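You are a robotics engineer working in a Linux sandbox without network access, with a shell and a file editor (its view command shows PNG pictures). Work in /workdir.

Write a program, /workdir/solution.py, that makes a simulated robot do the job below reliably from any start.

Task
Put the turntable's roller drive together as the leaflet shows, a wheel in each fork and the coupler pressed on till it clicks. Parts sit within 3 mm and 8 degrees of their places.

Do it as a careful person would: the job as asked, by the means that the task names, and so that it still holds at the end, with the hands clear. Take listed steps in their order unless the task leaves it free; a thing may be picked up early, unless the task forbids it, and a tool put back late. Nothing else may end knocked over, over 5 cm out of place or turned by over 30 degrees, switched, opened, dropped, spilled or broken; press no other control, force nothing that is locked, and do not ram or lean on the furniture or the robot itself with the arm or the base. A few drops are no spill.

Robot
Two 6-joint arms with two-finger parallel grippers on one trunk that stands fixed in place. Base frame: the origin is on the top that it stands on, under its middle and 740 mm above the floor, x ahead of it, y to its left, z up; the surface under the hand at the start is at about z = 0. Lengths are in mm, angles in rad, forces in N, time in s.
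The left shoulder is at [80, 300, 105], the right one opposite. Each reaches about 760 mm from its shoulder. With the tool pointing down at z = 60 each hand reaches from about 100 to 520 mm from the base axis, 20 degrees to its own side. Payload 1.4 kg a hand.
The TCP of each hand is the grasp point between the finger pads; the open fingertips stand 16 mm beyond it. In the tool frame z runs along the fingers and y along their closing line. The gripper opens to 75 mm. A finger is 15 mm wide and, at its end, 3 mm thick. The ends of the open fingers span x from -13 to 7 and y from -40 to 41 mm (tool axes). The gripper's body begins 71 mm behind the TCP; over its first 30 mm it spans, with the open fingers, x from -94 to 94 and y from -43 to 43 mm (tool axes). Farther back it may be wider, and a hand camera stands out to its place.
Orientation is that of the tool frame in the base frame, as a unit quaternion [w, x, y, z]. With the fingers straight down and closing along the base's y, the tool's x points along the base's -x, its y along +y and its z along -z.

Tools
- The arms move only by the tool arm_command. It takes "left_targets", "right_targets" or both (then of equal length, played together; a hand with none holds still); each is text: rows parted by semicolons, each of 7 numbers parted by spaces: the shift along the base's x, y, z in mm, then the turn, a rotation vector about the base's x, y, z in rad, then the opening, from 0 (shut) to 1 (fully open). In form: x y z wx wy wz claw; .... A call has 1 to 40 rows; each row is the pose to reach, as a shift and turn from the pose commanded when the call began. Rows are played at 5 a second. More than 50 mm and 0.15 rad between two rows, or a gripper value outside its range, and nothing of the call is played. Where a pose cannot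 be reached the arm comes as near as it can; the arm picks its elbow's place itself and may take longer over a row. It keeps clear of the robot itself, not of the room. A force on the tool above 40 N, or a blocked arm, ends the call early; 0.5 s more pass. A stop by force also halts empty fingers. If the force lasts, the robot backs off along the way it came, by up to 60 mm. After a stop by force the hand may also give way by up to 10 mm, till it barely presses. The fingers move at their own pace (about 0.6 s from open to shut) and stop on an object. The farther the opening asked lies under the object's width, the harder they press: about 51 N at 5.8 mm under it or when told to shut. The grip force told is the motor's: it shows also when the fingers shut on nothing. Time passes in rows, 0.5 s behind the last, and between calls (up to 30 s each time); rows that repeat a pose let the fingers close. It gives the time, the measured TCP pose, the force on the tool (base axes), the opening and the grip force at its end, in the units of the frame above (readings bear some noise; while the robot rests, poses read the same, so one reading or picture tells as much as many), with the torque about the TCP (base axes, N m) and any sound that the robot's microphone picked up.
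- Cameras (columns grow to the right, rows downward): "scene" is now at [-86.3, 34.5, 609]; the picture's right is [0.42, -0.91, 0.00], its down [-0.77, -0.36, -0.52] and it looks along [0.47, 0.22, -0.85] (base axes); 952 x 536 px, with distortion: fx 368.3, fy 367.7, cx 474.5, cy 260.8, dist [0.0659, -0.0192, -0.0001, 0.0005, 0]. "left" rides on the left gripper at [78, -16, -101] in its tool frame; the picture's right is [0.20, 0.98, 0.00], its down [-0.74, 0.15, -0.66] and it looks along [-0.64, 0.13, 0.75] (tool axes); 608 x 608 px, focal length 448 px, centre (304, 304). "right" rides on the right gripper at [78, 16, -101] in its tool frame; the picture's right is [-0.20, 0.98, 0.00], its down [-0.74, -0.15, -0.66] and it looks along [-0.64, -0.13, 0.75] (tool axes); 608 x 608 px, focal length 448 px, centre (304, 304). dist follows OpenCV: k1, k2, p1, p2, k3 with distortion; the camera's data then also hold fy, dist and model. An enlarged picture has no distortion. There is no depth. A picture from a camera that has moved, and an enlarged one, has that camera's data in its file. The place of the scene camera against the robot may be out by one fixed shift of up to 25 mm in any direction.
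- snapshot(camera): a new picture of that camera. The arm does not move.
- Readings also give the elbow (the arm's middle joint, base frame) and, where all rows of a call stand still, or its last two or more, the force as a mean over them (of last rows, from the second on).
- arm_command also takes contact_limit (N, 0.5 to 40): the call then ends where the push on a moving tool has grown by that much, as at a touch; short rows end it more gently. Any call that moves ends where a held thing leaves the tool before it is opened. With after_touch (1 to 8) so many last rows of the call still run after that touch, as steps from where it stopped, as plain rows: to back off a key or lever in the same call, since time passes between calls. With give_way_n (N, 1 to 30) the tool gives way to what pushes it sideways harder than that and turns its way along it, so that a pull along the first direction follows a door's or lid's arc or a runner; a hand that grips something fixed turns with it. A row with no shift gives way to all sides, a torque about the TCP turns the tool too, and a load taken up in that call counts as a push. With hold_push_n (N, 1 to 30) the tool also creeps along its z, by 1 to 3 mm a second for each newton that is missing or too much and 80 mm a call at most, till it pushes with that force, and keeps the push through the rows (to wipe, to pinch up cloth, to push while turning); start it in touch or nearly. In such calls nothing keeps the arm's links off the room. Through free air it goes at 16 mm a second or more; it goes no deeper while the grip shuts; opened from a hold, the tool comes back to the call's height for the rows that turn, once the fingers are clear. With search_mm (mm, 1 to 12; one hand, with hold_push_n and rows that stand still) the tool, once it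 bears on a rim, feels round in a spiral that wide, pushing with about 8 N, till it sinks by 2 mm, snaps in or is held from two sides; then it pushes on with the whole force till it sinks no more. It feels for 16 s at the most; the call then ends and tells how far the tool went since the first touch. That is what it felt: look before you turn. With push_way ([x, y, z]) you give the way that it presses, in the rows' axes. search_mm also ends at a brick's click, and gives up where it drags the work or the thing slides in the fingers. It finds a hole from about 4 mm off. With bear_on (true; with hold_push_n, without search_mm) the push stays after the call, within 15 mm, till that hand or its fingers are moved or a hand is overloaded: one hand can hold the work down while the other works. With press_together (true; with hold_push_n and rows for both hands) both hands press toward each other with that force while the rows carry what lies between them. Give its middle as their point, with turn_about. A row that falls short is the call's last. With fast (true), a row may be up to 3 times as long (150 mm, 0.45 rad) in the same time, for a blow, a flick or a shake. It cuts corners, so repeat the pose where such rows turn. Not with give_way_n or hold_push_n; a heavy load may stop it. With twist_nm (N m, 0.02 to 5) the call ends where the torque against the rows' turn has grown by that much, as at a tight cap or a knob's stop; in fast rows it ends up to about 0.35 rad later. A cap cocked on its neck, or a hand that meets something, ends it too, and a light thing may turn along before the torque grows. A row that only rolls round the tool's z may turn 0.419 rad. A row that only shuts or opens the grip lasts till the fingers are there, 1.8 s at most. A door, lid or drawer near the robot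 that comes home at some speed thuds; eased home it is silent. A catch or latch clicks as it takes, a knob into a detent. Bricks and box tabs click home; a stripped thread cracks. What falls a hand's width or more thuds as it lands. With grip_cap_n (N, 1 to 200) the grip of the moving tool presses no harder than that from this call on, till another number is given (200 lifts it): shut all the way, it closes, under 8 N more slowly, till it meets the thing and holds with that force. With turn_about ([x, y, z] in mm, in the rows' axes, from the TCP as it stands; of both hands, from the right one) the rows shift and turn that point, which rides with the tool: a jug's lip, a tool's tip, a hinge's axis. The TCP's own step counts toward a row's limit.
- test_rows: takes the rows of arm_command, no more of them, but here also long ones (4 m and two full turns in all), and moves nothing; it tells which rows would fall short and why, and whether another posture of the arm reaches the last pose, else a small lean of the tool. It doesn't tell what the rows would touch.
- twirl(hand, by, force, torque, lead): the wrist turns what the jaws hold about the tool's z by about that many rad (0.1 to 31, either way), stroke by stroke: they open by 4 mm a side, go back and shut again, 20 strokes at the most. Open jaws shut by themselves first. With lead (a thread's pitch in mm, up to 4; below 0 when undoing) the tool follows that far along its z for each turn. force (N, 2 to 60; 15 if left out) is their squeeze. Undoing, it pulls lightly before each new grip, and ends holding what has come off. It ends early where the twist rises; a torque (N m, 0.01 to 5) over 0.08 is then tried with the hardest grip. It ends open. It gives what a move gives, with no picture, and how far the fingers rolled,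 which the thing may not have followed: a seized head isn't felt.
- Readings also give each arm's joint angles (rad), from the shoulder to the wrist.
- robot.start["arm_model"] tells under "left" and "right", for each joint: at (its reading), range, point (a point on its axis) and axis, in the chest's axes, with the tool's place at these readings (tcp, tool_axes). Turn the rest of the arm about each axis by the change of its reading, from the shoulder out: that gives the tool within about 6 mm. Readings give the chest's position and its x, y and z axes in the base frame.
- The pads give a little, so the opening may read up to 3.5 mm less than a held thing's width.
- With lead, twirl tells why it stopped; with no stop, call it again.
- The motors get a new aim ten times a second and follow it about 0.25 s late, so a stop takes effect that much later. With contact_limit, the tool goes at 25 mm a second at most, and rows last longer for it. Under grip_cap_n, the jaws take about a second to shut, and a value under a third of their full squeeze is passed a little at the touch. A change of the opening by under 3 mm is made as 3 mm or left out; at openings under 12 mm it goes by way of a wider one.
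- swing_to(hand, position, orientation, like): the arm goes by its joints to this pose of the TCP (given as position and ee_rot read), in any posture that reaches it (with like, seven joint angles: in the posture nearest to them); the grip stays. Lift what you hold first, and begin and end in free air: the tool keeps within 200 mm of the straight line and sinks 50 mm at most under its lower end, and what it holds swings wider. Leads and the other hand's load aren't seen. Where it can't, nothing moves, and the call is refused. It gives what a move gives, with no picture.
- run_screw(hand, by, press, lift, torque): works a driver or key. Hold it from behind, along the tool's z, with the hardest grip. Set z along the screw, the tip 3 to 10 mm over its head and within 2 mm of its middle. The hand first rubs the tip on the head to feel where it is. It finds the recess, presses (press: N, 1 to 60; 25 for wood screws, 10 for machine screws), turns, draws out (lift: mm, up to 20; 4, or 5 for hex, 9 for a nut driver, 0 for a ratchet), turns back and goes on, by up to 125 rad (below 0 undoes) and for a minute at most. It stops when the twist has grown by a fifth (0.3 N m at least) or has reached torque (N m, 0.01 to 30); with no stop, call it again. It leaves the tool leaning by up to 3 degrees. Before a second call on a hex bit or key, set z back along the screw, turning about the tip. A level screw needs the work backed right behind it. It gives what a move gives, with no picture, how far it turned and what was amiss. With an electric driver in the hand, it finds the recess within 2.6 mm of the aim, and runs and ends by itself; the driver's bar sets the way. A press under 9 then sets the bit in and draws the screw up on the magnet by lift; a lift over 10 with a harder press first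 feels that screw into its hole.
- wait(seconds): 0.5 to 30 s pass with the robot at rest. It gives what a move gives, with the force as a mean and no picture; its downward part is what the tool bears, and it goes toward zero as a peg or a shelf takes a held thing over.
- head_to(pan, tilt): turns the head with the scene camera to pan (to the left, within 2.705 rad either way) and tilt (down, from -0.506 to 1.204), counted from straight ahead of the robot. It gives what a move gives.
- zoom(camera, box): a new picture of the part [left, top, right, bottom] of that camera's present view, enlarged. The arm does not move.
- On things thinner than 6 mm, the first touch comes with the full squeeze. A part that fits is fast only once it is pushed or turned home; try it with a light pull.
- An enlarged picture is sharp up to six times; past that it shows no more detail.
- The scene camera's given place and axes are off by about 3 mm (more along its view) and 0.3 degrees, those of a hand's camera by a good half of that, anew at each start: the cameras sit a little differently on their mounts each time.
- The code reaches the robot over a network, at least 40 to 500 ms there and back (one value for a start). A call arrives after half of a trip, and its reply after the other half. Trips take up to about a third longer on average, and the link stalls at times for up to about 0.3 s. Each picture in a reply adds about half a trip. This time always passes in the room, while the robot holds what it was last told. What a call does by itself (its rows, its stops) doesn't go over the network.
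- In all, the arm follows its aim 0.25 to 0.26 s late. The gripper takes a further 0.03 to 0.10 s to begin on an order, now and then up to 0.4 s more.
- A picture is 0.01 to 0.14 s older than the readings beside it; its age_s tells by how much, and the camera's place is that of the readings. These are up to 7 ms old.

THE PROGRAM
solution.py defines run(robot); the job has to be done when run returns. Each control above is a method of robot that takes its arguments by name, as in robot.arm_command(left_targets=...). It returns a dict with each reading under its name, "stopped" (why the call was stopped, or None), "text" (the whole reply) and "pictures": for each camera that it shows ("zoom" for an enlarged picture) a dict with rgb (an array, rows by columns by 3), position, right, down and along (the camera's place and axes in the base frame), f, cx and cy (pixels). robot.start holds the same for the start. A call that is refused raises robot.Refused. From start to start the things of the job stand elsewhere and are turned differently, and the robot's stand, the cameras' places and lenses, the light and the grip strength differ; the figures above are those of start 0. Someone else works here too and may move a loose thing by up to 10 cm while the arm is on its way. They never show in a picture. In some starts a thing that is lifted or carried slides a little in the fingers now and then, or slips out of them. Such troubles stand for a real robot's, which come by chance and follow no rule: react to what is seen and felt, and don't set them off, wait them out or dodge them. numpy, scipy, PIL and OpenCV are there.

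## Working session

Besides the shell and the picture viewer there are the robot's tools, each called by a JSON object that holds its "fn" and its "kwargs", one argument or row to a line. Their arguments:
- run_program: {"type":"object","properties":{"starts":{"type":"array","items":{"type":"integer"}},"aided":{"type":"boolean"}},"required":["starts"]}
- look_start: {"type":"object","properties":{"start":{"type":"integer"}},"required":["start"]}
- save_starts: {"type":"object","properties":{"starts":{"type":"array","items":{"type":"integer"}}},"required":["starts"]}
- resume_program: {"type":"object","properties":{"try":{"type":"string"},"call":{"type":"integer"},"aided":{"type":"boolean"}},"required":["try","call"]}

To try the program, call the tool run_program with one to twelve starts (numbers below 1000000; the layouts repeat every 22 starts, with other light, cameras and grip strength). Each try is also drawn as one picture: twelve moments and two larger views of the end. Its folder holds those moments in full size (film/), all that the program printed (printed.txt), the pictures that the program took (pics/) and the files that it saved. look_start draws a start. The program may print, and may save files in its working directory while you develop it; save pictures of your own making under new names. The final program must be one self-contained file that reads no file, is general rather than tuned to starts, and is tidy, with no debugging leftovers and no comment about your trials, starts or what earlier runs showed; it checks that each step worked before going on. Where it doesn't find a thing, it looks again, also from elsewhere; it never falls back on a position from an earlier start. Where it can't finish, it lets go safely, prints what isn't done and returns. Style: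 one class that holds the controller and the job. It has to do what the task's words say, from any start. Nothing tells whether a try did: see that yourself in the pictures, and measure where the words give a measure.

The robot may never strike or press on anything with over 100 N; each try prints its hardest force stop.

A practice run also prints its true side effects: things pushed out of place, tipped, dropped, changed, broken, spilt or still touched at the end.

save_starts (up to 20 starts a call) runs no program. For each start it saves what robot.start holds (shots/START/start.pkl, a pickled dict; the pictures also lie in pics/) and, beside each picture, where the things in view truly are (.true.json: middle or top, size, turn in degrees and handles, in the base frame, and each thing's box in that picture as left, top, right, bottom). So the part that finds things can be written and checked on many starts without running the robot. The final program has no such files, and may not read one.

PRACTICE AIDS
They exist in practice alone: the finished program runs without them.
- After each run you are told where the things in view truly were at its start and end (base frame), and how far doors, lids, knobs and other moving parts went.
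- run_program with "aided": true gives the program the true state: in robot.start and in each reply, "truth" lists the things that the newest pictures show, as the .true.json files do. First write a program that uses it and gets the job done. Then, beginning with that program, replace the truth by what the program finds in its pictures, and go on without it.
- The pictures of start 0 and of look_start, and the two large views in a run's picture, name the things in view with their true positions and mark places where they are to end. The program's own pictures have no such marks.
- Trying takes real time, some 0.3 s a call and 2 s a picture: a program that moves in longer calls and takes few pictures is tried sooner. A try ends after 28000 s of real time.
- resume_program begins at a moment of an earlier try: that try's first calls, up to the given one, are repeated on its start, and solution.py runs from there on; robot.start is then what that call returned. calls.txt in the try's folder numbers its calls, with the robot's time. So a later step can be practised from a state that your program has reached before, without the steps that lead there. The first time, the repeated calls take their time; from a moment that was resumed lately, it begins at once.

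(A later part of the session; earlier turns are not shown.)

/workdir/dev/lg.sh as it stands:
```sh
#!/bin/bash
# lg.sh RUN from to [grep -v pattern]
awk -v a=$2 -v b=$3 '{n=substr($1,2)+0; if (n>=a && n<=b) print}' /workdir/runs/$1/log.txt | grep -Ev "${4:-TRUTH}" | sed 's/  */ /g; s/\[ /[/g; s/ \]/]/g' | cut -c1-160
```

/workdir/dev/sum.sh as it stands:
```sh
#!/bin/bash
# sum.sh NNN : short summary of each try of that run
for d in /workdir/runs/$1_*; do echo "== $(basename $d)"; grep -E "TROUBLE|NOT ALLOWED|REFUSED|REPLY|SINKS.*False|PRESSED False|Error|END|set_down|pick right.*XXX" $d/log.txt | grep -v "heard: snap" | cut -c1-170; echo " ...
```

```bash
cd /workdir; cat src/f_job.py; cat src/h*.py dev/h*.py 2>/dev/null
```

```text
    # ------------------------------------------------------------ handling

    def visit(self, arm, tools, hover=HOVER, extra=0):
        """Travels to above the least awkward of the tool poses; returns which it is."""
        costs, postures = self.rate(arm, tools, arm.width, hover)
        best = np.argmin(costs + extra)
        if np.isinf((costs + extra)[best]):
            raise RuntimeError(f"the {arm.side} arm has no clear posture for its next step")
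        self.travel(arm, postures[best])
        return best

    def seats(self, kind, number):
        """The poses that a part may end in."""
        if kind is WHEEL:
            return self.plinth @ self.guide @ FORKS[number] @ kind.likeness
        return self.plinth @ (shift(z=13) if kind is GUIDE else shift(z=23) @ turn("z", -90)) @ kind.likeness

    def grasps(self, arm, kind, pose, seats):
        """Ways to grasp a part: their costs, the tool's poses in the part's frame, and the postures above them."""
        holds = pairs(turn(kind.axis, np.arange(0, 360, 10)), turn("y", np.arange(-180, 180, 7.5))) @ DOWN @ inv(PINCH)
        pose = shift(z=max(0, -underside(kind, pose))) @ pose
        tools = pose @ holds
        lift = (underside(kind, pose) + kind.tip_floor - carry(tools, finger_points(kind.width + 12))[..., 2].min(1)).clip(0)
        keep = (lean(tools) < 48) & (np.abs(tools[:, 2, 1]) < 0.37) & (lift < 5)
        tools = shift(z=lift[keep]) @ tools[keep]
        holds = inv(pose) @ tools
        costs, postures = self.rate(arm, tools, kind.width + 12)
        costs += 3 * lift[keep] + skew(kind, inv(holds)) ** 2 / 20 + 40 * np.abs(tools[:, 2, 1])
        costs += 2 * np.abs(postures[:, 5] - posture_of(arm)[5])
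        if arm is self.main:
            onward = self.rate(arm, pairs(seats, holds), kind.width)[0].reshape(len(seats), -1).min(0)
            costs += np.minimum(onward, 50)
        return costs, holds, postures

    def plan_grasp(self, arm, kind, pose, seats, stay=0):
        """The best grasp that the robot allows, and the posture above it. `stay` is the cost of going elsewhere."""
        costs, holds, postures = self.grasps(arm, kind, pose, seats)
        costs += stay * (np.abs(postures - posture_of(arm)).max(1) > 0.2)
        lows = solve(arm, shift(z=-3) @ pose @ holds, postures)[0]
        while np.isfinite(costs).any():
            best = np.argmin(costs)
            if not stay or self.allows(arm, np.array([postures[best], lows[best]])):
                return holds[best], postures[best]
            costs[np.abs(lows - lows[best])[:, :5].max(1) < 0.12] = np.inf
        raise RuntimeError(f"the {arm.side} hand has no way to grasp the {kind.name}")

    def descend(self, arm, aim, stages):
        """Comes down toward the tool pose that `aim` measures anew after each move, and returns that pose.

        A stage is a height over the pose and the leeway allowed there."""
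        goal = aim()
        for height, leeway in stages:
            for attempt in range(10):
                if miss_of(arm, shift(z=height) @ goal, leeway) < 1 + attempt / 8:
                    break
                self.reach(arm, shift(z=height) @ goal, leeway)
                goal = aim()
            else:
                raise RuntimeError("the hand does not come to its mark")
        return goal

    def settle(self, arm, kind, pose):
        """Puts a part's measured pose into its usual form, and learns from it if it lies plainly on the table."""
        if kind is WHEEL:
            pose = squared(pose, (0, 0, 1))
        if angle(pose[2, 2]) < 9 and abs(underside(kind, pose)) < 20:
            pose = self.learn(arm, pose, underside(kind, pose), kind.spread) @ pose
        return pose

    def pick(self, arm, kind, pose, seats):
        """Grasps the part that was seen at that pose, and lifts it."""
        self.grip(arm, kind.width + 14 if arm.calibrated else FULL_OPENING)
        posture = self.plan_grasp(arm, kind, pose, seats)[1]
        for stay in (8, 20, 60, 500):
            self.travel(arm, posture)
            if not arm.calibrated:
                self.calibrate(arm)
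                self.grip(arm, kind.width + 14)
            view = self.picture(arm)
            pose = self.spot(kind, view, arm, near=pose[:3, 3])
            if pose is None:
                raise RuntimeError(f"the {kind.name} is no longer where it was seen")
            pose = self.settle(arm, kind, pose)
            hold, posture = self.plan_grasp(arm, kind, pose, seats, stay)
            if np.abs(posture - posture_of(arm)).max() <= 0.2:
                break
        else:
            raise RuntimeError(f"the hand does not come over the {kind.name}")

        def aim():
            nonlocal pose
            view.camera = tool_of(arm) @ arm.eye
            pose, support = fit([self.close_up(view, arm, pose[:3, 3], kind.reach + 10)], kind, pose, 3, 2)
            if support < kind.enough - 0.08:
                raise RuntimeError(f"the {kind.name} is no longer where it was seen")
            pose = self.settle(arm, kind, pose)
            return pose @ hold

        self.descend(arm, aim, ((22, (4, 4, 5)), (0, (1.8, 2.5, 1.3))))
        held = inv(tool_of(arm)) @ pose
        self.grip(arm, 0, grip_cap_n=kind.squeeze)
        if abs(arm.width - kind.width + 1) > 4:
            raise RuntimeError(f"the fingers did not close on the {kind.name}")
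        arm.load = Record(kind=kind, held=shift(y=-held[1, 3]) @ held)
        self.rise(arm, 42)
        self.see_load(arm, view)

    def see_load(self, arm, view):
        """Measures how the part now lies in the fingers; returns the enlarged view of it."""
        kind, tool = arm.load.kind, tool_of(arm)
        view.camera = tool @ arm.eye
        pose = tool @ arm.load.held
        close = self.close_up(view, arm, pose[:3, 3], kind.reach + 12)
        best = fit([close], kind, pose, (2, 0.3, 2) if kind is WHEEL else 2, 3, reach=2)
        if best[1] < 0.7:
            trials = tool @ pairs(shift(*block((-4, 0, 4), (0,), (-3, 0, 3, 6)).T) @ PINCH, turn("y", [-20, 0, 20]))
            trials = trials @ inv(PINCH) @ arm.load.held
            best = max([best] + [fit([close], kind, trial, 3, 8) for trial in match(close, kind, trials, 0, 2)[:5]],
                       key=lambda r: r[1])
        if best[1] < kind.enough - 0.1:
            raise RuntimeError(f"the {kind.name} is not to be made out in the fingers")
        arm.load.held = inv(tool) @ best[0]
        if kind is WHEEL:
            arm.load.held = squared(arm.load.held, (0, 0, -1))
        return close

    def release(self, arm):
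        """Opens the fingers a little and rises clear."""
        opening, arm.load = arm.load.kind.width + 10, None
        self.grip(arm, opening)
        self.rise(arm, 48)

    def set_down(self, arm):
        """Stands the held part, as upright as the arm allows, on a bare spot that suits the main arm."""
        kind = arm.load.kind
        room, spots = room_in(bare_table(self.survey(0.3)))[::10, ::10], TABLE_GRID[::10, ::10]
        fuss = (np.abs(norm(spots[..., :2] - self.main.points[0, :2], axis=-1) - 330) / 6
                + norm(spots[..., :2] - tool_of(arm)[:2, 3], axis=-1) / 15 + (kind.reach + 70 - room).clip(0) / 2)
        order = np.argsort(np.where(room > kind.reach + 25, fuss, np.inf), axis=None)[:25]
        spots, fuss = spots.reshape(-1, 3)[order], fuss.ravel()[order]
        poses = pairs(shift(*spots.T) @ shift(z=-underside(kind, np.eye(4))), turn("z", np.arange(0, 360, 30)))
        onward = self.rate(self.main, poses @ DOWN @ inv(PINCH), kind.width + 12)[0].reshape(len(spots), -1)
        onward = np.minimum(onward, np.roll(onward, 6, 1)) if kind is WHEEL else np.tile(onward.min(1)[:, None], 12)
        tools = poses @ inv(arm.load.held)
        tools = shift(z=(2 - carry(tools, finger_points(kind.width))[..., 2].min(1)).clip(0)) @ tools
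        goal = tools[self.visit(arm, tools, 40, (onward + fuss[:, None]).ravel())]
        self.reach(arm, shift(z=10) @ goal, (3, 3, 3))
        self.follow(arm, solve(arm, shift(z=[-3]) @ goal, posture_of(arm)[None])[0], pace=4)
        self.release(arm)

    def fetch(self, kind, seats):
        """Ends with a part of that kind held squarely in the main hand, by way of the table if need be."""
        for _ in range(5):
            pose = self.find(kind)
            if kind is WHEEL:
                pose = squared(pose, (0, 0, 1))
            self.park(next(arm for arm in self.arms if arm is not self.main))
            arm = min(self.arms, key=lambda arm: self.grasps(arm, kind, pose, seats)[0].min() + 70 * (arm is not self.main))
            if arm is not self.main:
                self.park(self.main)
            self.pick(arm, kind, pose, seats)
            if arm is self.main and skew(kind, arm.load.held) < 17:
                return
            self.set_down(arm)
            self.park(arm)
        raise RuntimeError(f"the {kind.name} does not come squarely into the hand")

    def see_guide(self, views, forks):
        """Measures how the guide, with wheels in these forks, lies in the dish, where it may have turned."""
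        whole = Record(skin=[("dark", solids_of(GUIDE) + placed(FORKS[forks], solids_of(WHEEL)[:1]))])

        def measure(guess):
            return fit(views, whole, guess, (1.5, 1.5, 0.001), (0.001, 0.001, 3), reach=4)

        pose, support = measure(self.plinth @ self.guide)
        if support < 0.7:
            trials = match(views[0], whole, self.plinth @ self.guide @ turn("z", np.arange(-57, 60, 3)), 0, 2)
            pose, support = max([(pose, support)] + [measure(trial) for trial in trials[:2]], key=lambda r: r[1])
        if support < 0.42 or norm((pose - self.plinth)[:2, 3]) > 4:
            self.seated.discard((GUIDE.name, 0))
            raise RuntimeError("the roller guide is not where it was put")
        self.guide = inv(self.plinth) @ pose

    def insert(self, kind, number):
        """Brings the held part to its seat and lets go of it there."""
        arm, self.unsure = self.main, True
        which = self.visit(arm, self.seats(kind, number) @ inv(arm.load.held))

        def aim():
            view = self.see_plinth(arm)
            close = self.see_load(arm, view)
            if kind is WHEEL:
                views = [without(part, solids_of(kind), tool_of(arm) @ arm.load.held) for part in (view, close)]
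                self.see_guide(views, self.filled())
            return self.seats(kind, number)[which] @ inv(arm.load.held)

        brink = kind.stages[-1][0]
        for x, y in ((0, 0), (0, 0), (0.8, 0), (-0.8, 0), (0, 0.8), (0, -0.8)):
            goal = self.descend(arm, lambda: aim() @ shift(x, y), kind.stages[-1:] if x or y else kind.stages)
            if self.sinks(arm, goal, brink - 8, 2.5) and self.sinks(arm, goal, 0, 3.5):
                if kind is WHEEL:
                    self.square_guide(arm, goal)
                if kind is not COUPLER or self.press(arm, goal):
                    return self.release(arm)
            self.follow(arm, [self.posture_for(arm, shift(z=brink + 1) @ goal)])
        raise RuntimeError(f"the {kind.name} does not go into its place")

    def sinks(self, arm, goal, height, leeway):
        """Eases the hand down to a height over the goal, and tells whether it got there."""
        self.ease(arm, shift(z=height) @ goal)
        return (tool_of(arm) - goal)[2, 3] < height + leeway

    def square_guide(self, arm, goal):
        """Turns a guide that has strayed back to its place, by the wheel that is still held in its fork."""
        if abs(heading(self.guide)) > 2.5:
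            back = turn("z", -np.clip(heading(self.guide), -12, 12))
            self.ease(arm, self.plinth @ back @ inv(self.plinth) @ goal)
            self.guide = back @ self.guide

    def press(self, arm, goal):
        """Pushes the coupler down, a little harder each time, then takes the push off; tells whether it clicked."""
        self.clicked = False
        postures = solve(arm, shift(z=-np.arange(0, 70, 1.5)) @ goal, np.tile(posture_of(arm), (47, 1)))[0]
        for row in range(2, len(postures), 2):
            self.drive(arm, postures[row - 1:row + 1])
            if self.clicked or arm.push > MOST_PUSH:
                break
        self.drive(arm, postures[row::-2])
        return self.clicked

    def check(self, kind, number):
        """Tells, by a look from where the hand is, whether the guide or a wheel sits in its place."""
        arm = self.main
        view = self.see_plinth(arm)
        if kind is WHEEL:
            self.see_guide([view], sorted({*self.filled(), number}))
        seat = self.seats(kind, number)[0]
        close = self.close_up(view, arm, seat[:3, 3], kind.reach + 15)
        pose, support = fit([close], kind, seat, (0.5, 0.2, 3) if kind is WHEEL else 2, 3)
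        off = inv(seat) @ pose
        self.seated.discard((kind.name, number))
        if support < 0.42 or norm(off[:3, 3] + (0, 0, 0.7)) > 2.6 or max(skew(kind, DOWN @ off), abs(heading(off))) > 7:
            return False
        if kind is GUIDE:
            self.guide = shift(z=13) @ turn("z", heading(off))
        self.seated.add((kind.name, number))
        return True

    def inspect(self, kind, number):
        """Tells whether the guide or a wheel sits in its place, with a second look from the side if need be."""
        for turns in ((0, 15, -15), (60, 90, 120)):
            self.visit(self.main, pairs(self.seats(kind, number), turn("z", turns)) @ DOWN @ inv(PINCH), 60)
            if self.check(kind, number):
                return True
        return False

    def withdraw(self):
        """Raises the hands from wherever they were stopped. A coupler that has clicked home stays there."""
        for arm in self.arms:
            if arm.load and arm.load.kind is COUPLER and self.clicked:
                self.release(arm)
            if tool_of(arm)[2, 3] < 100:
                self.rise(arm, min(50, 110 - tool_of(arm)[2, 3]))

    def empty_hands(self):
        for arm in self.arms:
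            if arm.load:
                self.set_down(arm)

    # ------------------------------------------------------------ the job

    def filled(self):
        return [number for number in range(3) if (WHEEL.name, number) in self.seated]

    def undone(self):
        return [(kind, number) for kind, number in STEPS
                if not (self.clicked if kind is COUPLER else (kind.name, number) in self.seated)]

    def next_step(self):
        """Fits the next part or, when all are on, looks the wheels over once more; tells whether the job is done."""
        self.withdraw()
        if self.plinth is None:
            self.find_plinth()
        self.empty_hands()
        if not self.undone():
            return all(self.inspect(WHEEL, number) for number in range(3))
        kind, number = self.undone()[0]
        if kind is COUPLER or not (self.unsure and self.inspect(kind, number)):
            self.unsure = False
            self.fetch(kind, self.seats(kind, number))
            self.insert(kind, number)
            if kind is not COUPLER and not self.check(kind, number):
                raise RuntimeError(f"the {kind.name} does not sit in its place")
        self.unsure = False
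        return False

    def run(self):
        troubles = (RuntimeError, self.robot.Refused)
        for arm in self.arms:
            with suppress(*troubles):
                self.park(arm, np.degrees(-arm.reading[0]) * np.sign(arm.points[0, 1]))
        for _ in range(20):
            try:
                if self.next_step():
                    break
                self.setback = False
                for arm in self.arms:
                    arm.shunned = arm.shunned[:0]
            except troubles as trouble:
                print(f"Trying again, as {trouble}.")
                self.setback = True
        for step in (self.withdraw, self.empty_hands, lambda: self.park(self.main)):
            with suppress(*troubles):
                step()
        for kind, number in self.undone():
            print(f"Not done: the {kind.name} {number + 1} is not in its place.")


def run(robot):
    Assembler(robot).run()


# ======== development hooks (not part of the final program)
import os, time, traceback, pickle
np.set_printoptions(precision=2, suppress=True, linewidth=220)
LOG = open('log.txt', 'w', buffering=1); os.makedirs('ov', exist_ok=True)
STATE = Record(n=0, t=0, call=0, pic=0, truth=None, t0=time.time())
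MAXTROUBLE = 5
def log(*a): print('[%d %.0fs]' % (STATE.call, STATE.t), *a, file=LOG)
def pz(T): return '%s h%.1f t%s' % (T[:3, 3], heading(T), np.degrees(T[:2, 2]))
_fit, _make_view = fit, make_view
def make_view(picture, camera, white):
    v = _make_view(picture, camera, white); v.call = STATE.call; j = STATE.job
    CAMS[v.call] = dict(camera=camera, white=white, plinth=j.plinth, guide=j.guide, leaflet=j.leaflet, arms={a.side: (tool_of(a), a.width, a.load and (a.load.kind.name, a.load.held)) for a in j.arms})
    return v
CAMS = {}
def overlay(views, kind, pose, tag):
    ims = []
    for v in views:
        im = np.ascontiguousarray(np.clip((v.rgb[..., ::-1] / 255.) ** .7 * 290, 0, 255).astype('uint8'))
        im[v.hidden > 0] = im[v.hidden > 0] * .8 + (40, 0, 0)
        for tone, pts, _ in outline(v, kind, pose, 3):
            for u in project(v, carry(pose, pts)): cv2.circle(im, tuple(np.int32(u * 16)), 10, (0, 255, 0), -1, cv2.LINE_AA, 4)
        cv2.putText(im, tag, (5, 20), 0, .6, (0, 255, 255), 2); ims.append(im)
    cv2.imwrite('ov/%04d_%s.jpg' % (views[-1].call, getattr(kind, 'name', 'whole').split()[-1]), np.hstack(ims))
BEST = {}
def fit(views, kind, pose, *a, **k):
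    out = _fit(views, kind, pose, *a, **k); name = getattr(kind, 'name', 'whole')
    key = (views[-1].call, name)
    if out[1] > BEST.get(key, -1):
        BEST[key] = out[1]; overlay(views, kind, out[0], '%d %s %.2f' % (key[0], name, out[1]))
        d = difference(out[0], pose)
        if out[1] > .25: log('   fit', name, '%.2f' % out[1], pz(out[0]), 'moved', d[:3], np.degrees(d[3:]))
    return out
class Spy:
    def __init__(s, r): s.r = r; s.start = r.start; s.Refused = r.Refused
    def __getattr__(s, name):
        def call(**k):
            STATE.call += 1
            try: r = getattr(s.r, name)(**k)
            except s.Refused as e: log('REFUSED', name, e); raise
            STATE.t = r.get('time_s', STATE.t)
            if r.get('truth'):
                STATE.truth = r['truth']; th = r['truth']['things'] if isinstance(r['truth'], dict) else r['truth']
                txt = ' '.join('%s%s%d/%d' % (t['name'].split()[-1][:3], [int(x) for x in t['centre']], t['yaw'], t['tilt']) for t in th if t['name'] not in ('leaflet', 'wheel rest'))
                if name == 'snapshot': log('   TRUTH', txt)
            extra = [l for l in r['text'].split('\n') if l and not l.startswith(('time_s', 'left_', 'right_', 'chest', 'head pan', 'left joints', 'right joints'))] if name not in ('snapshot', 'zoom') and name != 'test_rows' else []
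            if extra or r.get('stopped'): log('   REPLY', name, r.get('stopped'), extra)
            STATE.last = r if 'time_s' in r else getattr(STATE, 'last', None)
            return r
        return call
def wrap(name, show=None):
    f = getattr(Assembler, name)
    def g(self, *a, **k):
        if not show: log(name, *[getattr(x, 'side', None) or getattr(x, 'name', None) or (x if np.isscalar(x) else '') for x in a])
        try: r = f(self, *a, **k)
        except RuntimeError as e:
            if not getattr(e, 'seen', 0):
                log('!! TROUBLE in', name, e); e.seen = 1; STATE.n += name != 'look_at'
                if STATE.n > MAXTROUBLE: raise KeyboardInterrupt
            raise
        if show: show(self, r, *a, **k)
        return r
    setattr(Assembler, name, g)
for n in ('park', 'find_plinth', 'find', 'pick', 'release', 'set_down', 'fetch', 'insert', 'press', 'calibrate', 'descend', 'withdraw', 'look_at', 'check', 'inspect'): wrap(n)
wrap('allows', lambda self, r, arm, p: r or log('   NOT ALLOWED', p[-1]))
def show_ease(self, r, arm, goal):
    log('   ease', arm.side[0], 'err', (inv(goal @ PINCH) @ tool_of(arm) @ PINCH)[:3, 3] * [1, 1, -1], 'dq', (-r * 1e3).round(0), 'trim', (arm.trim * 1e3).round(0), 'F', STATE.last[arm.side + '_wrist_force'])
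wrap('ease', show_ease)
def show_follow(self, r, arm, postures, pace=30):
    d = difference(tool_of(arm) @ PINCH, tool_of(arm, np.array(postures[-1])) @ PINCH)
    log('   follow', arm.side[0], (tool_of(arm) @ PINCH)[:3, 3], 'err', d[:3], 'dq', ((posture_of(arm) - postures[-1]) * 1e3).round(0), 'F', STATE.last[arm.side + '_wrist_force'], 'w', arm.width)
wrap('follow', show_follow)
wrap('grip', lambda self, r, arm, o, **k: log('grip', arm.side, o, '->', arm.width, STATE.last[arm.side + '_gripper_force']))
wrap('plan_grasp', lambda self, r, arm, kind, pose, *a: log('   plan', arm.side, 'lean %.0f' % lean(pose @ r[0]), 'q', r[1]))
wrap('grasps', lambda self, r, arm, *a: log('   grasps', arm.side, 'cost %.1f' % r[0].min()))
wrap('see_load', lambda self, r, arm, view: log('   held', arm.load.held[:3, 3], np.degrees(difference(arm.load.held @ DOWN, np.eye(4))[3:]), 'skew %.1f' % skew(arm.load.kind, arm.load.held)))
wrap('see_plinth', lambda self, r, arm, **k: log('   bias', np.degrees(arm.bias), 'plinth', pz(self.plinth)))
wrap('check', lambda self, r, kind, n: log('SEATED' if r else 'TROUBLE NOT SEATED', kind.name, n, 'guide h%.1f' % heading(self.guide)))
wrap('press', lambda self, r, arm, goal: log('PRESSED', r, 'F', arm.push))
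wrap('sinks', lambda self, r, arm, goal, h, l: log('SINKS', h, r, '%.1f' % (tool_of(arm) - goal)[2, 3]))
_descend = Assembler.descend
def descend(self, arm, aim, stages):
    def aim2():
        g = aim(); log('   AIM', (inv(g @ PINCH) @ tool_of(arm) @ PINCH)[:3, 3] * [1, 1, -1], np.degrees(difference(tool_of(arm), g)[3:])); return g
    return _descend(self, arm, aim2, stages)
Assembler.descend = descend
def run(robot):
    job = Assembler(Spy(robot)); STATE.job = job
    try: job.run()
    except KeyboardInterrupt: print('dev stop')
    except Exception: log(traceback.format_exc()); raise
    finally:
        pickle.dump(CAMS, open('cams.pkl', 'wb')); log('END real %.0f s, cpu %.0f' % (time.time() - STATE.t0, time.process_time()))
```

```bash
cd /workdir; . dev/env; dev/sum.sh 022; cat dev/rep.py dev/off.py dev/ed.py dev/cat.py dev/t_cou.py
```

```text
== 022_start1
[10 21s] !! TROUBLE in see_plinth the plinth is not where it was seen
[181 298s] !! TROUBLE in look_at the left arm has no clear posture for its next step
[344 543s] !! TROUBLE in find no loose wheel is to be seen
[371 572s] !! TROUBLE in look_at the left arm has no clear posture for its next step
[545 818s] !! TROUBLE in look_at the left arm has no clear posture for its next step
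[545 818s] !! TROUBLE in find no loose wheel is to be seen
[573 855s] !! TROUBLE in look_at the left arm has no clear posture for its next step
[585 868s] !! TROUBLE in look_at the left arm has no clear posture for its next step
[741 1092s] !! TROUBLE in find no loose wheel is to be seen
[790 1155s] !! TROUBLE in look_at the left arm has no clear posture for its next step
[957 1391s] !! TROUBLE in look_at the left arm has no clear posture for its next step
[957 1391s] !! TROUBLE in find no loose wheel is to be seen
[999 1449s] !! TROUBLE in look_at the left arm has no clear posture for its next step
[1009 1460s] !! TROUBLE in look_at the left arm has no clear posture for its next step
[1151 1678s] !! TROUBLE in find no loose wheel is to be seen
[1151 1678s] END real 2016 s, cpu 401
   seated: 3 looks: 62 eases: 11 last: [1144 1662s]    TRUTH pli[237, 364, 30]-80/0 gui[226, 376, 42]44/0 whe[314, 383, 45]14/0 whe[123, 394, 11]-124/0 whe[182, 422, 45]133/5 cou[394, 78, 9]179/0
== 022_start10
[25 53s] !! TROUBLE in pick the roller guide is no longer where it was seen
[35 69s] !! TROUBLE in pick the roller guide is no longer where it was seen
[50 93s] !! TROUBLE in pick the roller guide is no longer where it was seen
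[66 116s] !! TROUBLE in pick the roller guide is no longer where it was seen
[81 140s] !! TROUBLE in pick the roller guide is no longer where it was seen
[97 164s] !! TROUBLE in pick the roller guide is no longer where it was seen
[97 164s] END real 235 s, cpu 49
   seated: 0 looks: 1 eases: 0 last: [94 164s]    TRUTH pli[302, -223, 30]140/0 gui[273, 80, 8]67/0 whe[588, -367, 11]175/0 whe[436, -321, 11]177/0 whe[417, -569, 11]100/0 cou[648, -404, 9]73/0
== 022_start14
[190 314s]    REPLY arm_command stopped in row 4 (left hand): the held thing left the tool; the commanded pose is now the measured one ['stopped in row 4 (left hand): the
[191 316s] !! TROUBLE in follow the coupler slipped out of the fingers
[223 368s] set_down left
[295 496s] END real 515 s, cpu 37
   seated: 7 looks: 1 eases: 35 last: [293 489s]    TRUTH pli[353, 203, 30]-93/0 gui[370, 202, 42]-94/0 whe[318, 276, 45]116/15 whe[309, 137, 45]56/3 whe[433, 197, 45]176/0 cou[353, 203, 60]147/0
== 022_start15
[237 391s] END real 456 s, cpu 35
   seated: 7 looks: 2 eases: 25 last: [235 386s]    TRUTH pli[278, 327, 30]-88/0 gui[270, 341, 42]30/0 whe[357, 327, 45]180/11 whe[237, 258, 45]60/3 whe[239, 397, 45]-60/4 cou[278, 327, 60]-88/0
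== 022_start16
[239 341s] END real 430 s, cpu 41
   seated: 7 looks: 3 eases: 22 last: [237 334s]    TRUTH pli[302, 268, 30]-83/0 gui[294, 253, 42]154/0 whe[381, 273, 45]-176/4 whe[267, 196, 45]64/18 whe[258, 334, 45]-56/3 cou[302, 268, 60]-83/0
== 022_start17
[28 31s] !! TROUBLE in look_at the left arm has no clear posture for its next step
[171 213s] set_down right
[228 300s] !! TROUBLE in pick the coupler is no longer where it was seen
[295 394s] END real 479 s, cpu 46
   seated: 7 looks: 4 eases: 28 last: [293 385s]    TRUTH pli[341, 122, 30]88/0 gui[333, 137, 42]30/0 whe[302, 191, 45]120/19 whe[421, 122, 45]-180/0 whe[302, 53, 45]60/0 cou[341, 122, 60]27/0
== 022_start18
[111 145s]    NOT ALLOWED [ 1.66 -0.43  2.58  0.59  1.44 -0.31]
[121 154s] set_down left
[153 211s]    REPLY arm_command stopped in row 3 (left hand): the held thing left the tool; the commanded pose is now the measured one ['stopped in row 3 (left hand): the
[154 212s] !! TROUBLE in follow the wheel slipped out of the fingers
[160 225s] TROUBLE NOT SEATED wheel 1 guide h0.2
[163 231s] TROUBLE NOT SEATED wheel 1 guide h-0.1
[203 300s] !! TROUBLE in descend the hand does not come to its mark
[276 399s]    REPLY arm_command stopped in row 4 (left hand): the held thing left the tool; the commanded pose is now the measured one ['stopped in row 4 (left hand): the
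[277 400s] !! TROUBLE in follow the wheel slipped out of the fingers
[295 419s]    REPLY arm_command stopped in row 28 (left hand): the held thing left the tool; the commanded pose is now the measured one ['stopped in row 28 (left hand): t
[296 420s] !! TROUBLE in follow the wheel slipped out of the fingers
[301 425s] TROUBLE NOT SEATED wheel 2 guide h1.0
[304 429s] TROUBLE NOT SEATED wheel 2 guide h1.0
[388 536s] END real 593 s, cpu 50
   seated: 11 looks: 2 eases: 43 last: [386 533s]    TRUTH pli[263, 278, 30]-106/0 gui[251, 267, 42]132/0 whe[340, 254, 45]163/12 whe[245, 356, 45]-78/162 whe[204, 224, 45]-138/0 cou[263, 278, 60]134/0
== 022_start19
[229 341s] END real 408 s, cpu 27
   seated: 7 looks: 1 eases: 28 last: [227 332s]    TRUTH pli[267, 170, 30]-90/0 gui[260, 184, 42]27/0 whe[224, 102, 45]57/2 whe[347, 165, 45]-3/16 whe[231, 241, 45]117/13 cou[267, 170, 60]-90/0
== 022_start2
[119 201s]    REPLY arm_command stopped in row 28 (right hand): the held thing left the tool; the commanded pose is now the measured one ['stopped in row 28 (right hand):
[120 203s] !! TROUBLE in follow the wheel slipped out of the fingers
[126 217s] TROUBLE NOT SEATED wheel 1 guide h-3.3
[129 221s] TROUBLE NOT SEATED wheel 1 guide h-3.2
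[154 257s] set_down right
[285 454s]    REPLY arm_command None ["right hand out of reach, approached as far as the arm can: row 6 (row 6: the arm would meet the robot's body; short by 4.0 mm and 0
[286 456s] !! TROUBLE in ease the right arm was stopped: out of reach
[288 458s] set_down right
[295 474s] !! TROUBLE in inspect the right arm has no clear posture for its next step
[296 476s] !! TROUBLE in inspect the right arm has no clear posture for its next step
[296 476s] !! TROUBLE in inspect the right arm has no clear posture for its next step
[296 476s] !! TROUBLE in inspect the right arm has no clear posture for its next step
[296 476s] END real 548 s, cpu 47
   seated: 5 looks: 2 eases: 26 last: [290 459s]    TRUTH pli[265, -218, 30]73/0 gui[253, -230, 42]134/0 whe[207, -276, 100]42/176 whe[247, -140, 45]-76/36 whe[342, -240, 45]164/2
== 022_start20
[240 441s] END real 470 s, cpu 36
   seated: 7 looks: 2 eases: 25 last: [238 431s]    TRUTH pli[235, 281, 30]-90/0 gui[227, 295, 42]31/0 whe[195, 350, 45]-59/6 whe[197, 211, 45]-119/0 cou[235, 281, 60]29/0
== 022_start21
[110 153s]    NOT ALLOWED [ 1.29 -0.14  2.41  0.98  1.5   0.58]
[111 153s]    NOT ALLOWED [ 1.36 -0.26  2.47  0.94  1.57  0.65]
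[112 153s]    NOT ALLOWED [ 1.48 -0.13  2.38  1.02  1.7   0.78]
[113 153s]    NOT ALLOWED [ 1.24 -0.    2.34  1.04  1.44  0.52]
[114 153s]    NOT ALLOWED [ 1.16 -0.21  2.48  0.92  1.36  0.44]
[115 153s]    NOT ALLOWED [ 1.12 -0.06  2.4   0.98  1.31  0.37]
[116 153s]    NOT ALLOWED [ 1.68 -0.32  2.49  0.96  1.89  0.94]
[117 153s]    NOT ALLOWED [1.58 0.01 2.29 1.12 1.8  0.9 ]
[118 153s]    NOT ALLOWED [1.2  0.13 2.27 1.1  1.39 0.46]
[119 153s]    NOT ALLOWED [ 1.96 -0.14  2.43  1.19  1.68 -1.87]
[120 153s]    NOT ALLOWED [ 1.   -0.09  2.45  0.96  1.17  0.21]
[121 153s]    NOT ALLOWED [1.43 0.19 2.18 1.21 1.65 0.78]
[128 159s]    REPLY arm_command None ["left hand out of reach, approached as far as the arm can: row 2 (row 2: the arm would meet the robot's body; short by 10.0 mm and 0
[129 160s] !! TROUBLE in follow the left arm was stopped: out of reach
[140 169s]    REPLY arm_command None ["left hand out of reach, approached as far as the arm can: row 1 (row 1: the arm would meet the robot's body; short by 8.0 mm and 0.
[141 171s] !! TROUBLE in follow the left arm was stopped: out of reach
[152 178s]    REPLY arm_command None ["left hand out of reach, approached as far as the arm can: row 2 (row 2: the arm would meet the robot's body; short by 11.0 mm and 0
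[153 180s] !! TROUBLE in follow the left arm was stopped: out of reach
[164 187s]    REPLY arm_command None ["left hand out of reach, approached as far as the arm can: row 2 (row 2: the arm would meet the robot's body; short by 8.0 mm and 0.
[165 189s] !! TROUBLE in follow the left arm was stopped: out of reach
[170 193s] !! TROUBLE in plan_grasp the left hand has no way to grasp the wheel
[174 196s] !! TROUBLE in plan_grasp the left hand has no way to grasp the wheel
[174 196s] END real 269 s, cpu 31
   seated: 2 looks: 2 eases: 10 last: [172 194s]    TRUTH pli[289, 331, 30]92/0 gui[281, 317, 42]150/0 whe[370, 332, 45]1/0 whe[52, 158, 11]-38/0 whe[310, 166, 11]-76/0 cou[136, 114, 9]156/0
== 022_start8
[232 366s] END real 462 s, cpu 34
   seated: 7 looks: 2 eases: 23 last: [230 357s]    TRUTH pli[241, 236, 30]177/0 gui[257, 234, 42]-97/0 whe[191, 172, 45]-127/18 whe[209, 310, 45]-68/18 cou[241, 236, 60]28/0
import sys,glob,json,pickle,os; sys.path.insert(0,'/workdir/dev')
from job import *
import job as J
np.set_printoptions(precision=2,suppress=True,linewidth=200)
def pics(run):
    calls=[l.split() for l in open(f'/workdir/runs/{run}/calls.txt')]
    n=[int(c[0]) for c in calls if c[3] in('snapshot','zoom')]
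    fs=sorted((f for f in glob.glob(f'/workdir/runs/{run}/pics/*.png') if not os.path.basename(f).startswith('000')),key=lambda f:int(os.path.basename(f).split('_')[0]))
    assert len(n)==len(fs),(len(n),len(fs)); return dict(zip(n,fs))
def pic(f):
    p=json.load(open(f[:-4]+'.json')); p['rgb']=cv2.imread(f)[...,::-1].copy(); return p
def pz(T): return '%s h%.1f t%s' % (T[:3, 3], heading(T), np.degrees(T[:2, 2]))
class Run:
    def __init__(s,run): s.P=pics(run); s.C=pickle.load(open(f'/workdir/runs/{run}/cams.pkl','rb')); s.run=run
    def side(s,c):
        b=os.path.basename(s.P[c])
        if 'zoom' in b: return s.side(max(k for k in s.P if k<c and 'zoom' not in s.P[k]))
        return [k for k in('left','right','scene') if k in b][0]
    def view(s,c):
        C=s.C[c]; v=make_view(pic(s.P[c]),C['camera'],C['white']); side=s.side(c)
        if side!='scene':
            tool,w,_=C['arms'][side]; v=without(v,[block((-40,40),(19,40),(50,))],v.camera,0); v=without(v,fingers(w),tool)
        return v
def show(v,kind=None,pose=None,tag=''):
    im=np.ascontiguousarray(np.clip((v.rgb[...,::-1]/255.)**.7*290,0,255).astype('uint8')); im[v.hidden>0]=im[v.hidden>0]*.8+(40,0,0)
    if kind is not None:
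        for tone,pts,_ in outline(v,kind,pose,3):
            for u in project(v,carry(pose,pts)): cv2.circle(im,tuple(np.int32(u*16)),10,(0,255,0),-1,cv2.LINE_AA,4)
    cv2.putText(im,tag,(5,20),0,.6,(0,255,255),2); return im
from rep import *
class Fake:
    Refused=KeyError
    def __init__(s,n): s.start=pickle.load(open(f'/workdir/shots/{n%22}/start.pkl','rb'))
def state(run,call):
    job=Assembler(Fake(int(run.split('start')[1]))); C=pickle.load(open(f'/workdir/runs/{run}/cams.pkl','rb')); C=C[max(k for k in C if k<=call)]
    job.plinth,job.leaflet,job.guide=C['plinth'],C['leaflet'],C['guide']
    for a in job.arms:
        T,w,_=C['arms'][a.side]; a.reading=solve(a,T[None])[0][0]; a.width=w
    job.main=min(job.arms,key=lambda a:norm(a.points[0,:2]-job.plinth[:2,3]))
    def follow(arm,postures,pace=0): job.route=np.array(postures); arm.reading=postures[-1]
    job.follow=follow
    return job
def sub(f,a,b):
    f={'a':'src/a_geometry.py','b':'src/b_vision.py','c':'src/c_arms.py','d':'src/d_control.py','e':'src/e_seeing.py','f':'src/f_job.py','h':'dev/hooks.py'}.get(f,f)
    f='/workdir/'+f; s=open(f).read(); assert s.count(a)==1,(f,a,s.count(a)); open(f,'w').write(s.replace(a,b))
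def cut(f,a,b,new):
    """replace from the start of a up to (not including) b"""
    f={'a':'src/a_geometry.py','b':'src/b_vision.py','c':'src/c_arms.py','d':'src/d_control.py','e':'src/e_seeing.py','f':'src/f_job.py','h':'dev/hooks.py'}.get(f,f)
    f='/workdir/'+f; s=open(f).read(); assert s.count(a)==1,(f,a,s.count(a)); i=s.index(a); j=s.index(b,i+len(a)) if b else len(s); open(f,'w').write(s[:i]+new+s[j:])
import sys,cv2,numpy as np,glob
# usage: cat.py RUN cols name...   (names are overlay prefixes); writes dev/a.png
run,cols=sys.argv[1],int(sys.argv[2]); ims=[]
for n in sys.argv[3:]:
    for f in sorted(glob.glob(f'/workdir/runs/{run}/ov/{n.zfill(4) if n.isdigit() else n}*')):
        im=cv2.imread(f); im=cv2.resize(im,(int(im.shape[1]*608/im.shape[0]),608))
        ims+= [im[:,:608],im[:,608:]] if im.shape[1]==1216 else [im[:,(im.shape[1]-608)//2:][:,:608]]
while len(ims)%cols: ims.append(ims[0]*0)
cv2.imwrite('/workdir/dev/a.png',np.vstack([np.hstack(ims[i:i+cols]) for i in range(0,len(ims),cols)]))
from rep import *
import re
def logged(run,name):
    out={}
    for l in open(f'runs/{run}/log.txt'):
        m=re.match(r'\[(\d+) \d+s\]\s+fit '+name+r' ([\d.]+) \[(.*?)\] h(\S+) t\[(.*?)\]',l)
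        if m:
            p=np.array(m[3].split(),float); t=np.radians(np.array(m[5].split(),float)); z=np.r_[t,np.sqrt(max(0,1-t@t))]; h=np.radians(float(m[4]))
            x=np.array([np.cos(h),np.sin(h),0]); x[2]=-(x@z)/max(z[2],1e-3); x/=norm(x)
            out[int(m[1])]=(float(m[2]),frame(np.c_[x,np.cross(z,x),z],p))
    return out
if __name__=='__main__':
  for run in ('018_start0','018_start10','018_start3','018_start6'):
    R=Run(run)
    for c,(s,pose) in list(logged(run,'coupler').items())[:14]:
        v=R.view(c); warm,green,light=colours(v.rgb); w=R.C[c]['white']; warm=cv2.GaussianBlur(warm,(0,0),.7)-float(w[0]); green=green-float(w[1])
        res=[]
        for t in (v.tones['yellow'],np.clip((warm+2*green)/0.6,-1.2,2.4),np.clip((warm+green)/0.5,-1.4,2.2)):
            v.tones['yellow']=t; p,sup=fit([v],COUPLER,pose,3,2); res.append('%.2f %s'%(sup,(p-pose)[:3,3]))
        print(run[4:],c,R.side(c),s,'|',' | '.join(res))
```

```bash
cd /workdir; . dev/env; dev/lg.sh 022_start10 0 60 'zzz' | head -90; ls runs/022_start10/ov | head -40
```

```text
[0 0s] park left -12.3185925953127
[2 4s] follow l [226.02 262.31 113.84] err [0.43 -1.33 0.34] dq [5. -1. -1. -1. 0. 9.] F [1.5, 0.1, 0.7] w 74.9
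[2 4s] park right -62.10862499218124
[4 14s] follow r [138.58 -150.98 115.23] err [-0.72 -0.59 1.73] dq [-4. -12. 0. 3. -7. -5.] F [0.0, -1.5, -0.3] w 74.9
[4 14s] withdraw
[4 14s] find_plinth
[6 16s] TRUTH pli[302, -223, 30]140/0 gui[183, 51, 8]65/0 whe[417, -569, 11]100/0
[6 16s] fit plinth 0.40 [310.73 -220.84 45.] h50.4 t[-0.03 0.15] moved [-1.27 5.16 11.] [-0.15 -0.03 -3.56]
[8 20s] TRUTH pli[302, -223, 30]140/0 gui[183, 51, 8]65/0 whe[417, -569, 11]100/0
[8 20s] fit plinth 0.39 [310.44 -221.15 46.01] h50.4 t[0.12 -0.12] moved [-7.56 4.85 12.01] [0.12 0.11 5.4]
[8 20s] fit plinth 0.39 [310.66 -221.33 45.62] h50.4 t[0.11 -0.09] moved [-1.34 4.67 11.62] [0.08 0.12 -3.63]
[8 20s] park left 15
[9 24s] follow l [221.07 343.5 112.98] err [-2.66 -0.17 -0.52] dq [4. -10. 10. 1. 5. -5.] F [-1.6, -0.9, -0.6] w 74.9
[9 24s] park right 15
[10 30s] follow r [225.69 -345.48 114.18] err [1.97 -1.43 0.69] dq [-2. 1. -5. -4. 5. 9.] F [0.0, -0.5, -0.2] w 74.9
[12 32s] TRUTH pli[302, -223, 30]140/0 gui[183, 51, 8]65/0 whe[588, -367, 11]175/0 whe[436, -321, 11]177/0 whe[417, -569, 11]100/0 cou[648, -404, 9]73/0
[12 32s] fit plinth 0.95 [311.69 -221.67 43.96] h50.3 t[-0.12 0.02] moved [-6.31 4.33 9.96] [-0.02 -0.12 -3.66]
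[12 32s] fit plinth 0.96 [311.68 -221.67 43.98] h50.3 t[-0.13 0.02] moved [-6.32 4.33 9.98] [-0.02 -0.13 5.31]
[12 32s] fit leaflet 0.38 [569.37 -238.01 -0.1] h35.8 t[-0.07 0.07] moved [1.69 3.65 -0.1] [-0.07 -0.07 -0.2]
[12 32s] fit leaflet 0.86 [504.9 -149.54 0.31] h35.6 t[-0.44 0.12] moved [3.22 2.13 0.31] [-0.12 -0.44 -0.41]
[12 32s] look_at right 
[13 38s] follow r [289.86 -227.28 118.96] err [-2.02 -0.31 0.46] dq [-2. -7. 6. 2. -5. -2.] F [-1.8, -1.8, -0.5] w 74.9
[13 38s] calibrate right
[14 38s] TRUTH pli[302, -223, 30]140/0 gui[183, 51, 8]65/0 whe[588, -367, 11]175/0 whe[436, -321, 11]177/0 cou[648, -404, 9]73/0
[15 38s] fit whole 0.80 [289.33 -226.49 128.95] h-165.0 t[-0.19 0.1] moved [-1.03 0.71 -1.51] [-0.16 0.08 0.01]
[16 38s] TRUTH pli[302, -223, 30]140/0 gui[183, 51, 8]65/0 whe[588, -367, 11]175/0 whe[436, -321, 11]177/0 cou[648, -404, 9]73/0
[16 38s] fit plinth 0.99 [298.16 -223.1 33.47] h51.2 t[2.09 -0.32] moved [1.48 -1.43 -0.53] [0.35 2.22 0.84]
[16 38s] fit plinth 0.99 [298.18 -223.1 33.49] h51.2 t[2.11 -0.32] moved [9. -1.43 -5.51] [0.35 2.24 0.83]
[16 38s] bias [0.01 -0.16 -0.23 -1.52 0.92 -0.02] plinth [309.46 -224.01 34.23] h51.1 t[0.02 -0.01]
[16 38s] fetch roller guide 
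[16 38s] find roller guide
[16 38s] park left 15
[18 43s] TRUTH pli[302, -223, 30]140/0 gui[183, 51, 8]65/0 whe[436, -321, 11]177/0 whe[417, -569, 11]100/0 cou[648, -404, 9]73/0
[20 43s] fit roller guide 0.76 [205.34 42.24 14.] h34.7 t[-0.1 0.04] moved [-0.41 -0.26 1.] [-0.04 -0.1 -0.34]
[20 43s] fit roller guide 0.76 [205.32 42.23 14.04] h34.7 t[-0.09 0.02] moved [1.79 0.24 -3.42] [-0.02 -0.09 -0.34]
[20 43s] fit roller guide 0.76 [205.37 42.24 13.94] h34.7 t[-0.12 0.01] moved [-2.6 -0.01 5.4] [-0.02 -0.12 4.66]
[20 43s] park left
[20 43s] grasps left cost 3.3
[20 43s] grasps right cost 3.8
[20 43s] pick right roller guide 
[21 49s] grip right 53.9 -> 53.8 0.1
[21 49s] grasps right cost 3.8
[21 49s] plan right lean 0 q [1.16 0.58 1.27 1.29 1.57 0.04]
[22 53s] follow r [206.06 43.29 64.84] err [0.25 0.94 0.78] dq [-3. -4. 2. -5. -7. -2.] F [0.3, 0.2, -0.7] w 53.8
[23 53s] TRUTH pli[302, -223, 30]140/0 gui[273, 80, 8]67/0 whe[436, -321, 11]177/0 whe[417, -569, 11]100/0 cou[648, -404, 9]73/0
[25 53s] !! TROUBLE in pick the roller guide is no longer where it was seen
[25 53s] withdraw
[26 59s] follow r [206.49 42.22 98.24] err [0.43 -1.05 -0.25] dq [-1. -2. 4. -0. 2. -2.] F [-1.6, -2.6, -1.1] w 53.8
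[26 59s] fetch roller guide 
[26 59s] find roller guide
[27 59s] TRUTH pli[302, -223, 30]140/0 gui[273, 80, 8]67/0 whe[436, -321, 11]177/0 whe[417, -569, 11]100/0 cou[648, -404, 9]73/0
[28 59s] fit roller guide 0.83 [296.08 75.15 17.62] h37.5 t[1.05 -0.82] moved [-0.18 0.06 0.74] [0.84 1.03 2.51]
[28 59s] fit roller guide 0.84 [296.08 75.15 17.62] h37.5 t[1.05 -0.83] moved [-4.92 -0.35 4.62] [0.85 1.03 2.52]
[28 59s] fit roller guide 0.84 [296.08 75.16 17.61] h37.5 t[1.07 -0.81] moved [-8.17 -0.75 8.5] [0.84 1.05 2.52]
[28 59s] park left
[28 59s] grasps left cost 243.6
[28 59s] grasps right cost 6.8
[28 59s] pick right roller guide 
[29 63s] grip right 53.9 -> 53.8 0.0
[29 63s] grasps right cost 6.8
[29 63s] plan right lean 1 q [0.91 0.82 0.87 1.45 1.55 1.12]
[30 69s] follow r [298.73 76.41 67.71] err [-0.27 -0.82 3.33] dq [-1. -9. 3. 2. -0. -1.] F [-3.7, -2.4, -1.1] w 53.8
[31 69s] TRUTH pli[302, -223, 30]140/0 gui[273, 80, 8]67/0 whe[588, -367, 11]175/0 whe[436, -321, 11]177/0 whe[417, -569, 11]100/0 cou[648, -404, 9]73/0
[32 69s] fit roller guide 0.39 [298. 71.82 14.6] h37.6 t[-0.16 -2.73] moved [-1.5 -2.93 1.6] [2.73 -0.22 2.59]
[32 69s] fit roller guide 0.44 [296.95 72.25 16.2] h37.3 t[-1.19 -0.8] moved [0.85 -1.92 -1.33] [0.77 -1.2 2.34]
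[32 69s] fit roller guide 0.48 [296.76 72.43 16.63] h37.4 t[-0.81 -0.85] moved [2.55 -3.41 -5.44] [0.87 -0.79 -2.61]
[35 69s] !! TROUBLE in pick the roller guide is no longer where it was seen
[35 69s] withdraw
[36 78s] follow r [321.05 107.09 105.01] err [-1.6 0.15 3.43] dq [2. -3. -8. 9. -2. 2.] F [-2.9, -3.2, -1.7] w 53.8
[36 78s] fetch roller guide 
[36 78s] find roller guide
[37 78s] TRUTH pli[302, -223, 30]140/0 gui[273, 80, 8]67/0 whe[588, -367, 11]175/0 whe[436, -321, 11]177/0 whe[417, -569, 11]100/0 cou[648, -404, 9]73/0
[38 78s] fit roller guide 0.42 [297.22 73.36 15.17] h37.6 t[0.28 -3.39] moved [-0.96 -5.5 -2.53] [3.4 0.21 2.66]
[38 78s] fit roller guide 0.43 [297.22 73.35 15.15] h37.6 t[0.28 -3.39] moved [0.36 -8.12 -7.24] [3.4 0.2 2.65]
[38 78s] fit roller guide 0.50 [296.48 73.89 16.81] h37.5 t[-0.63 -1.02] moved [-2.27 2.14 3.81] [1.04 -0.61 -2.49]
[39 78s] park left 15
[41 84s] TRUTH pli[302, -223, 30]140/0 gui[273, 80, 8]67/0 whe[588, -367, 11]175/0 whe[436, -321, 11]177/0 whe[417, -569, 11]100/0 cou[648, -404, 9]73/0
[44 84s] fit roller guide 0.78 [295.17 71.54 14.14] h36.6 t[-0.18 0.06] moved [-1.33 -0.21 1.14] [-0.07 -0.18 1.61]
[44 84s] fit roller guide 0.78 [295.14 71.54 14.19] h36.6 t[-0.18 0.06] moved [1.34 -0.28 -2.96] [-0.06 -0.17 1.61]
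[44 84s] park left
[44 84s] grasps left cost inf
[44 84s] grasps right cost 4.2
[44 84s] pick right roller guide 
[45 91s] grip right 53.9 -> 53.8 0.0
[45 91s] grasps right cost 4.2
[45 91s] plan right lean 0 q [0.92 0.82 0.87 1.45 1.57 0.98]
[46 93s] follow r [295.98 70.46 61.59] err [0.1 -1.27 -2.45] dq [-3. 5. 2. 2. -1. 4.] F [1.5, 1.9, -0.2] w 53.8
[47 93s] TRUTH pli[302, -223, 30]140/0 gui[273, 80, 8]67/0 whe[588, -367, 11]175/0 whe[436, -321, 11]177/0 whe[417, -569, 11]100/0 cou[648, -404, 9]73/0
[48 93s] fit roller guide 0.39 [297.31 74.26 16.14] h37.9 t[0.06 -3.39] moved [-0.75 -4.64 -1.34] [3.39 -0.02 2.93]
[48 93s] fit roller guide 0.53 [296.1 74.74 17.69] h37.6 t[-1.22 -1.19] moved [1.72 -3.06 -4.27] [1.17 -1.25 2.56]
0006_plinth.jpg
0008_plinth.jpg
0012_leaflet.jpg
0012_plinth.jpg
0015_whole.jpg
0016_plinth.jpg
0019_guide.jpg
0020_guide.jpg
0024_guide.jpg
0025_guide.jpg
0028_guide.jpg
0032_guide.jpg
0033_guide.jpg
0034_guide.jpg
0035_guide.jpg
0038_guide.jpg
0039_guide.jpg
0042_guide.jpg
0043_guide.jpg
0044_guide.jpg
0048_guide.jpg
0049_guide.jpg
0050_guide.jpg
0053_guide.jpg
0054_guide.jpg
0055_guide.jpg
0058_guide.jpg
0059_guide.jpg
0063_guide.jpg
0064_guide.jpg
0065_guide.jpg
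0066_guide.jpg
0069_guide.jpg
0070_guide.jpg
0071_guide.jpg
0074_guide.jpg
0075_guide.jpg
0079_guide.jpg
0080_guide.jpg
0081_guide.jpg
```

```bash
cd /workdir; . dev/env; python dev/cat.py 022_start10 3 28 32 38 44 48 54
```

```text
(no output)
```

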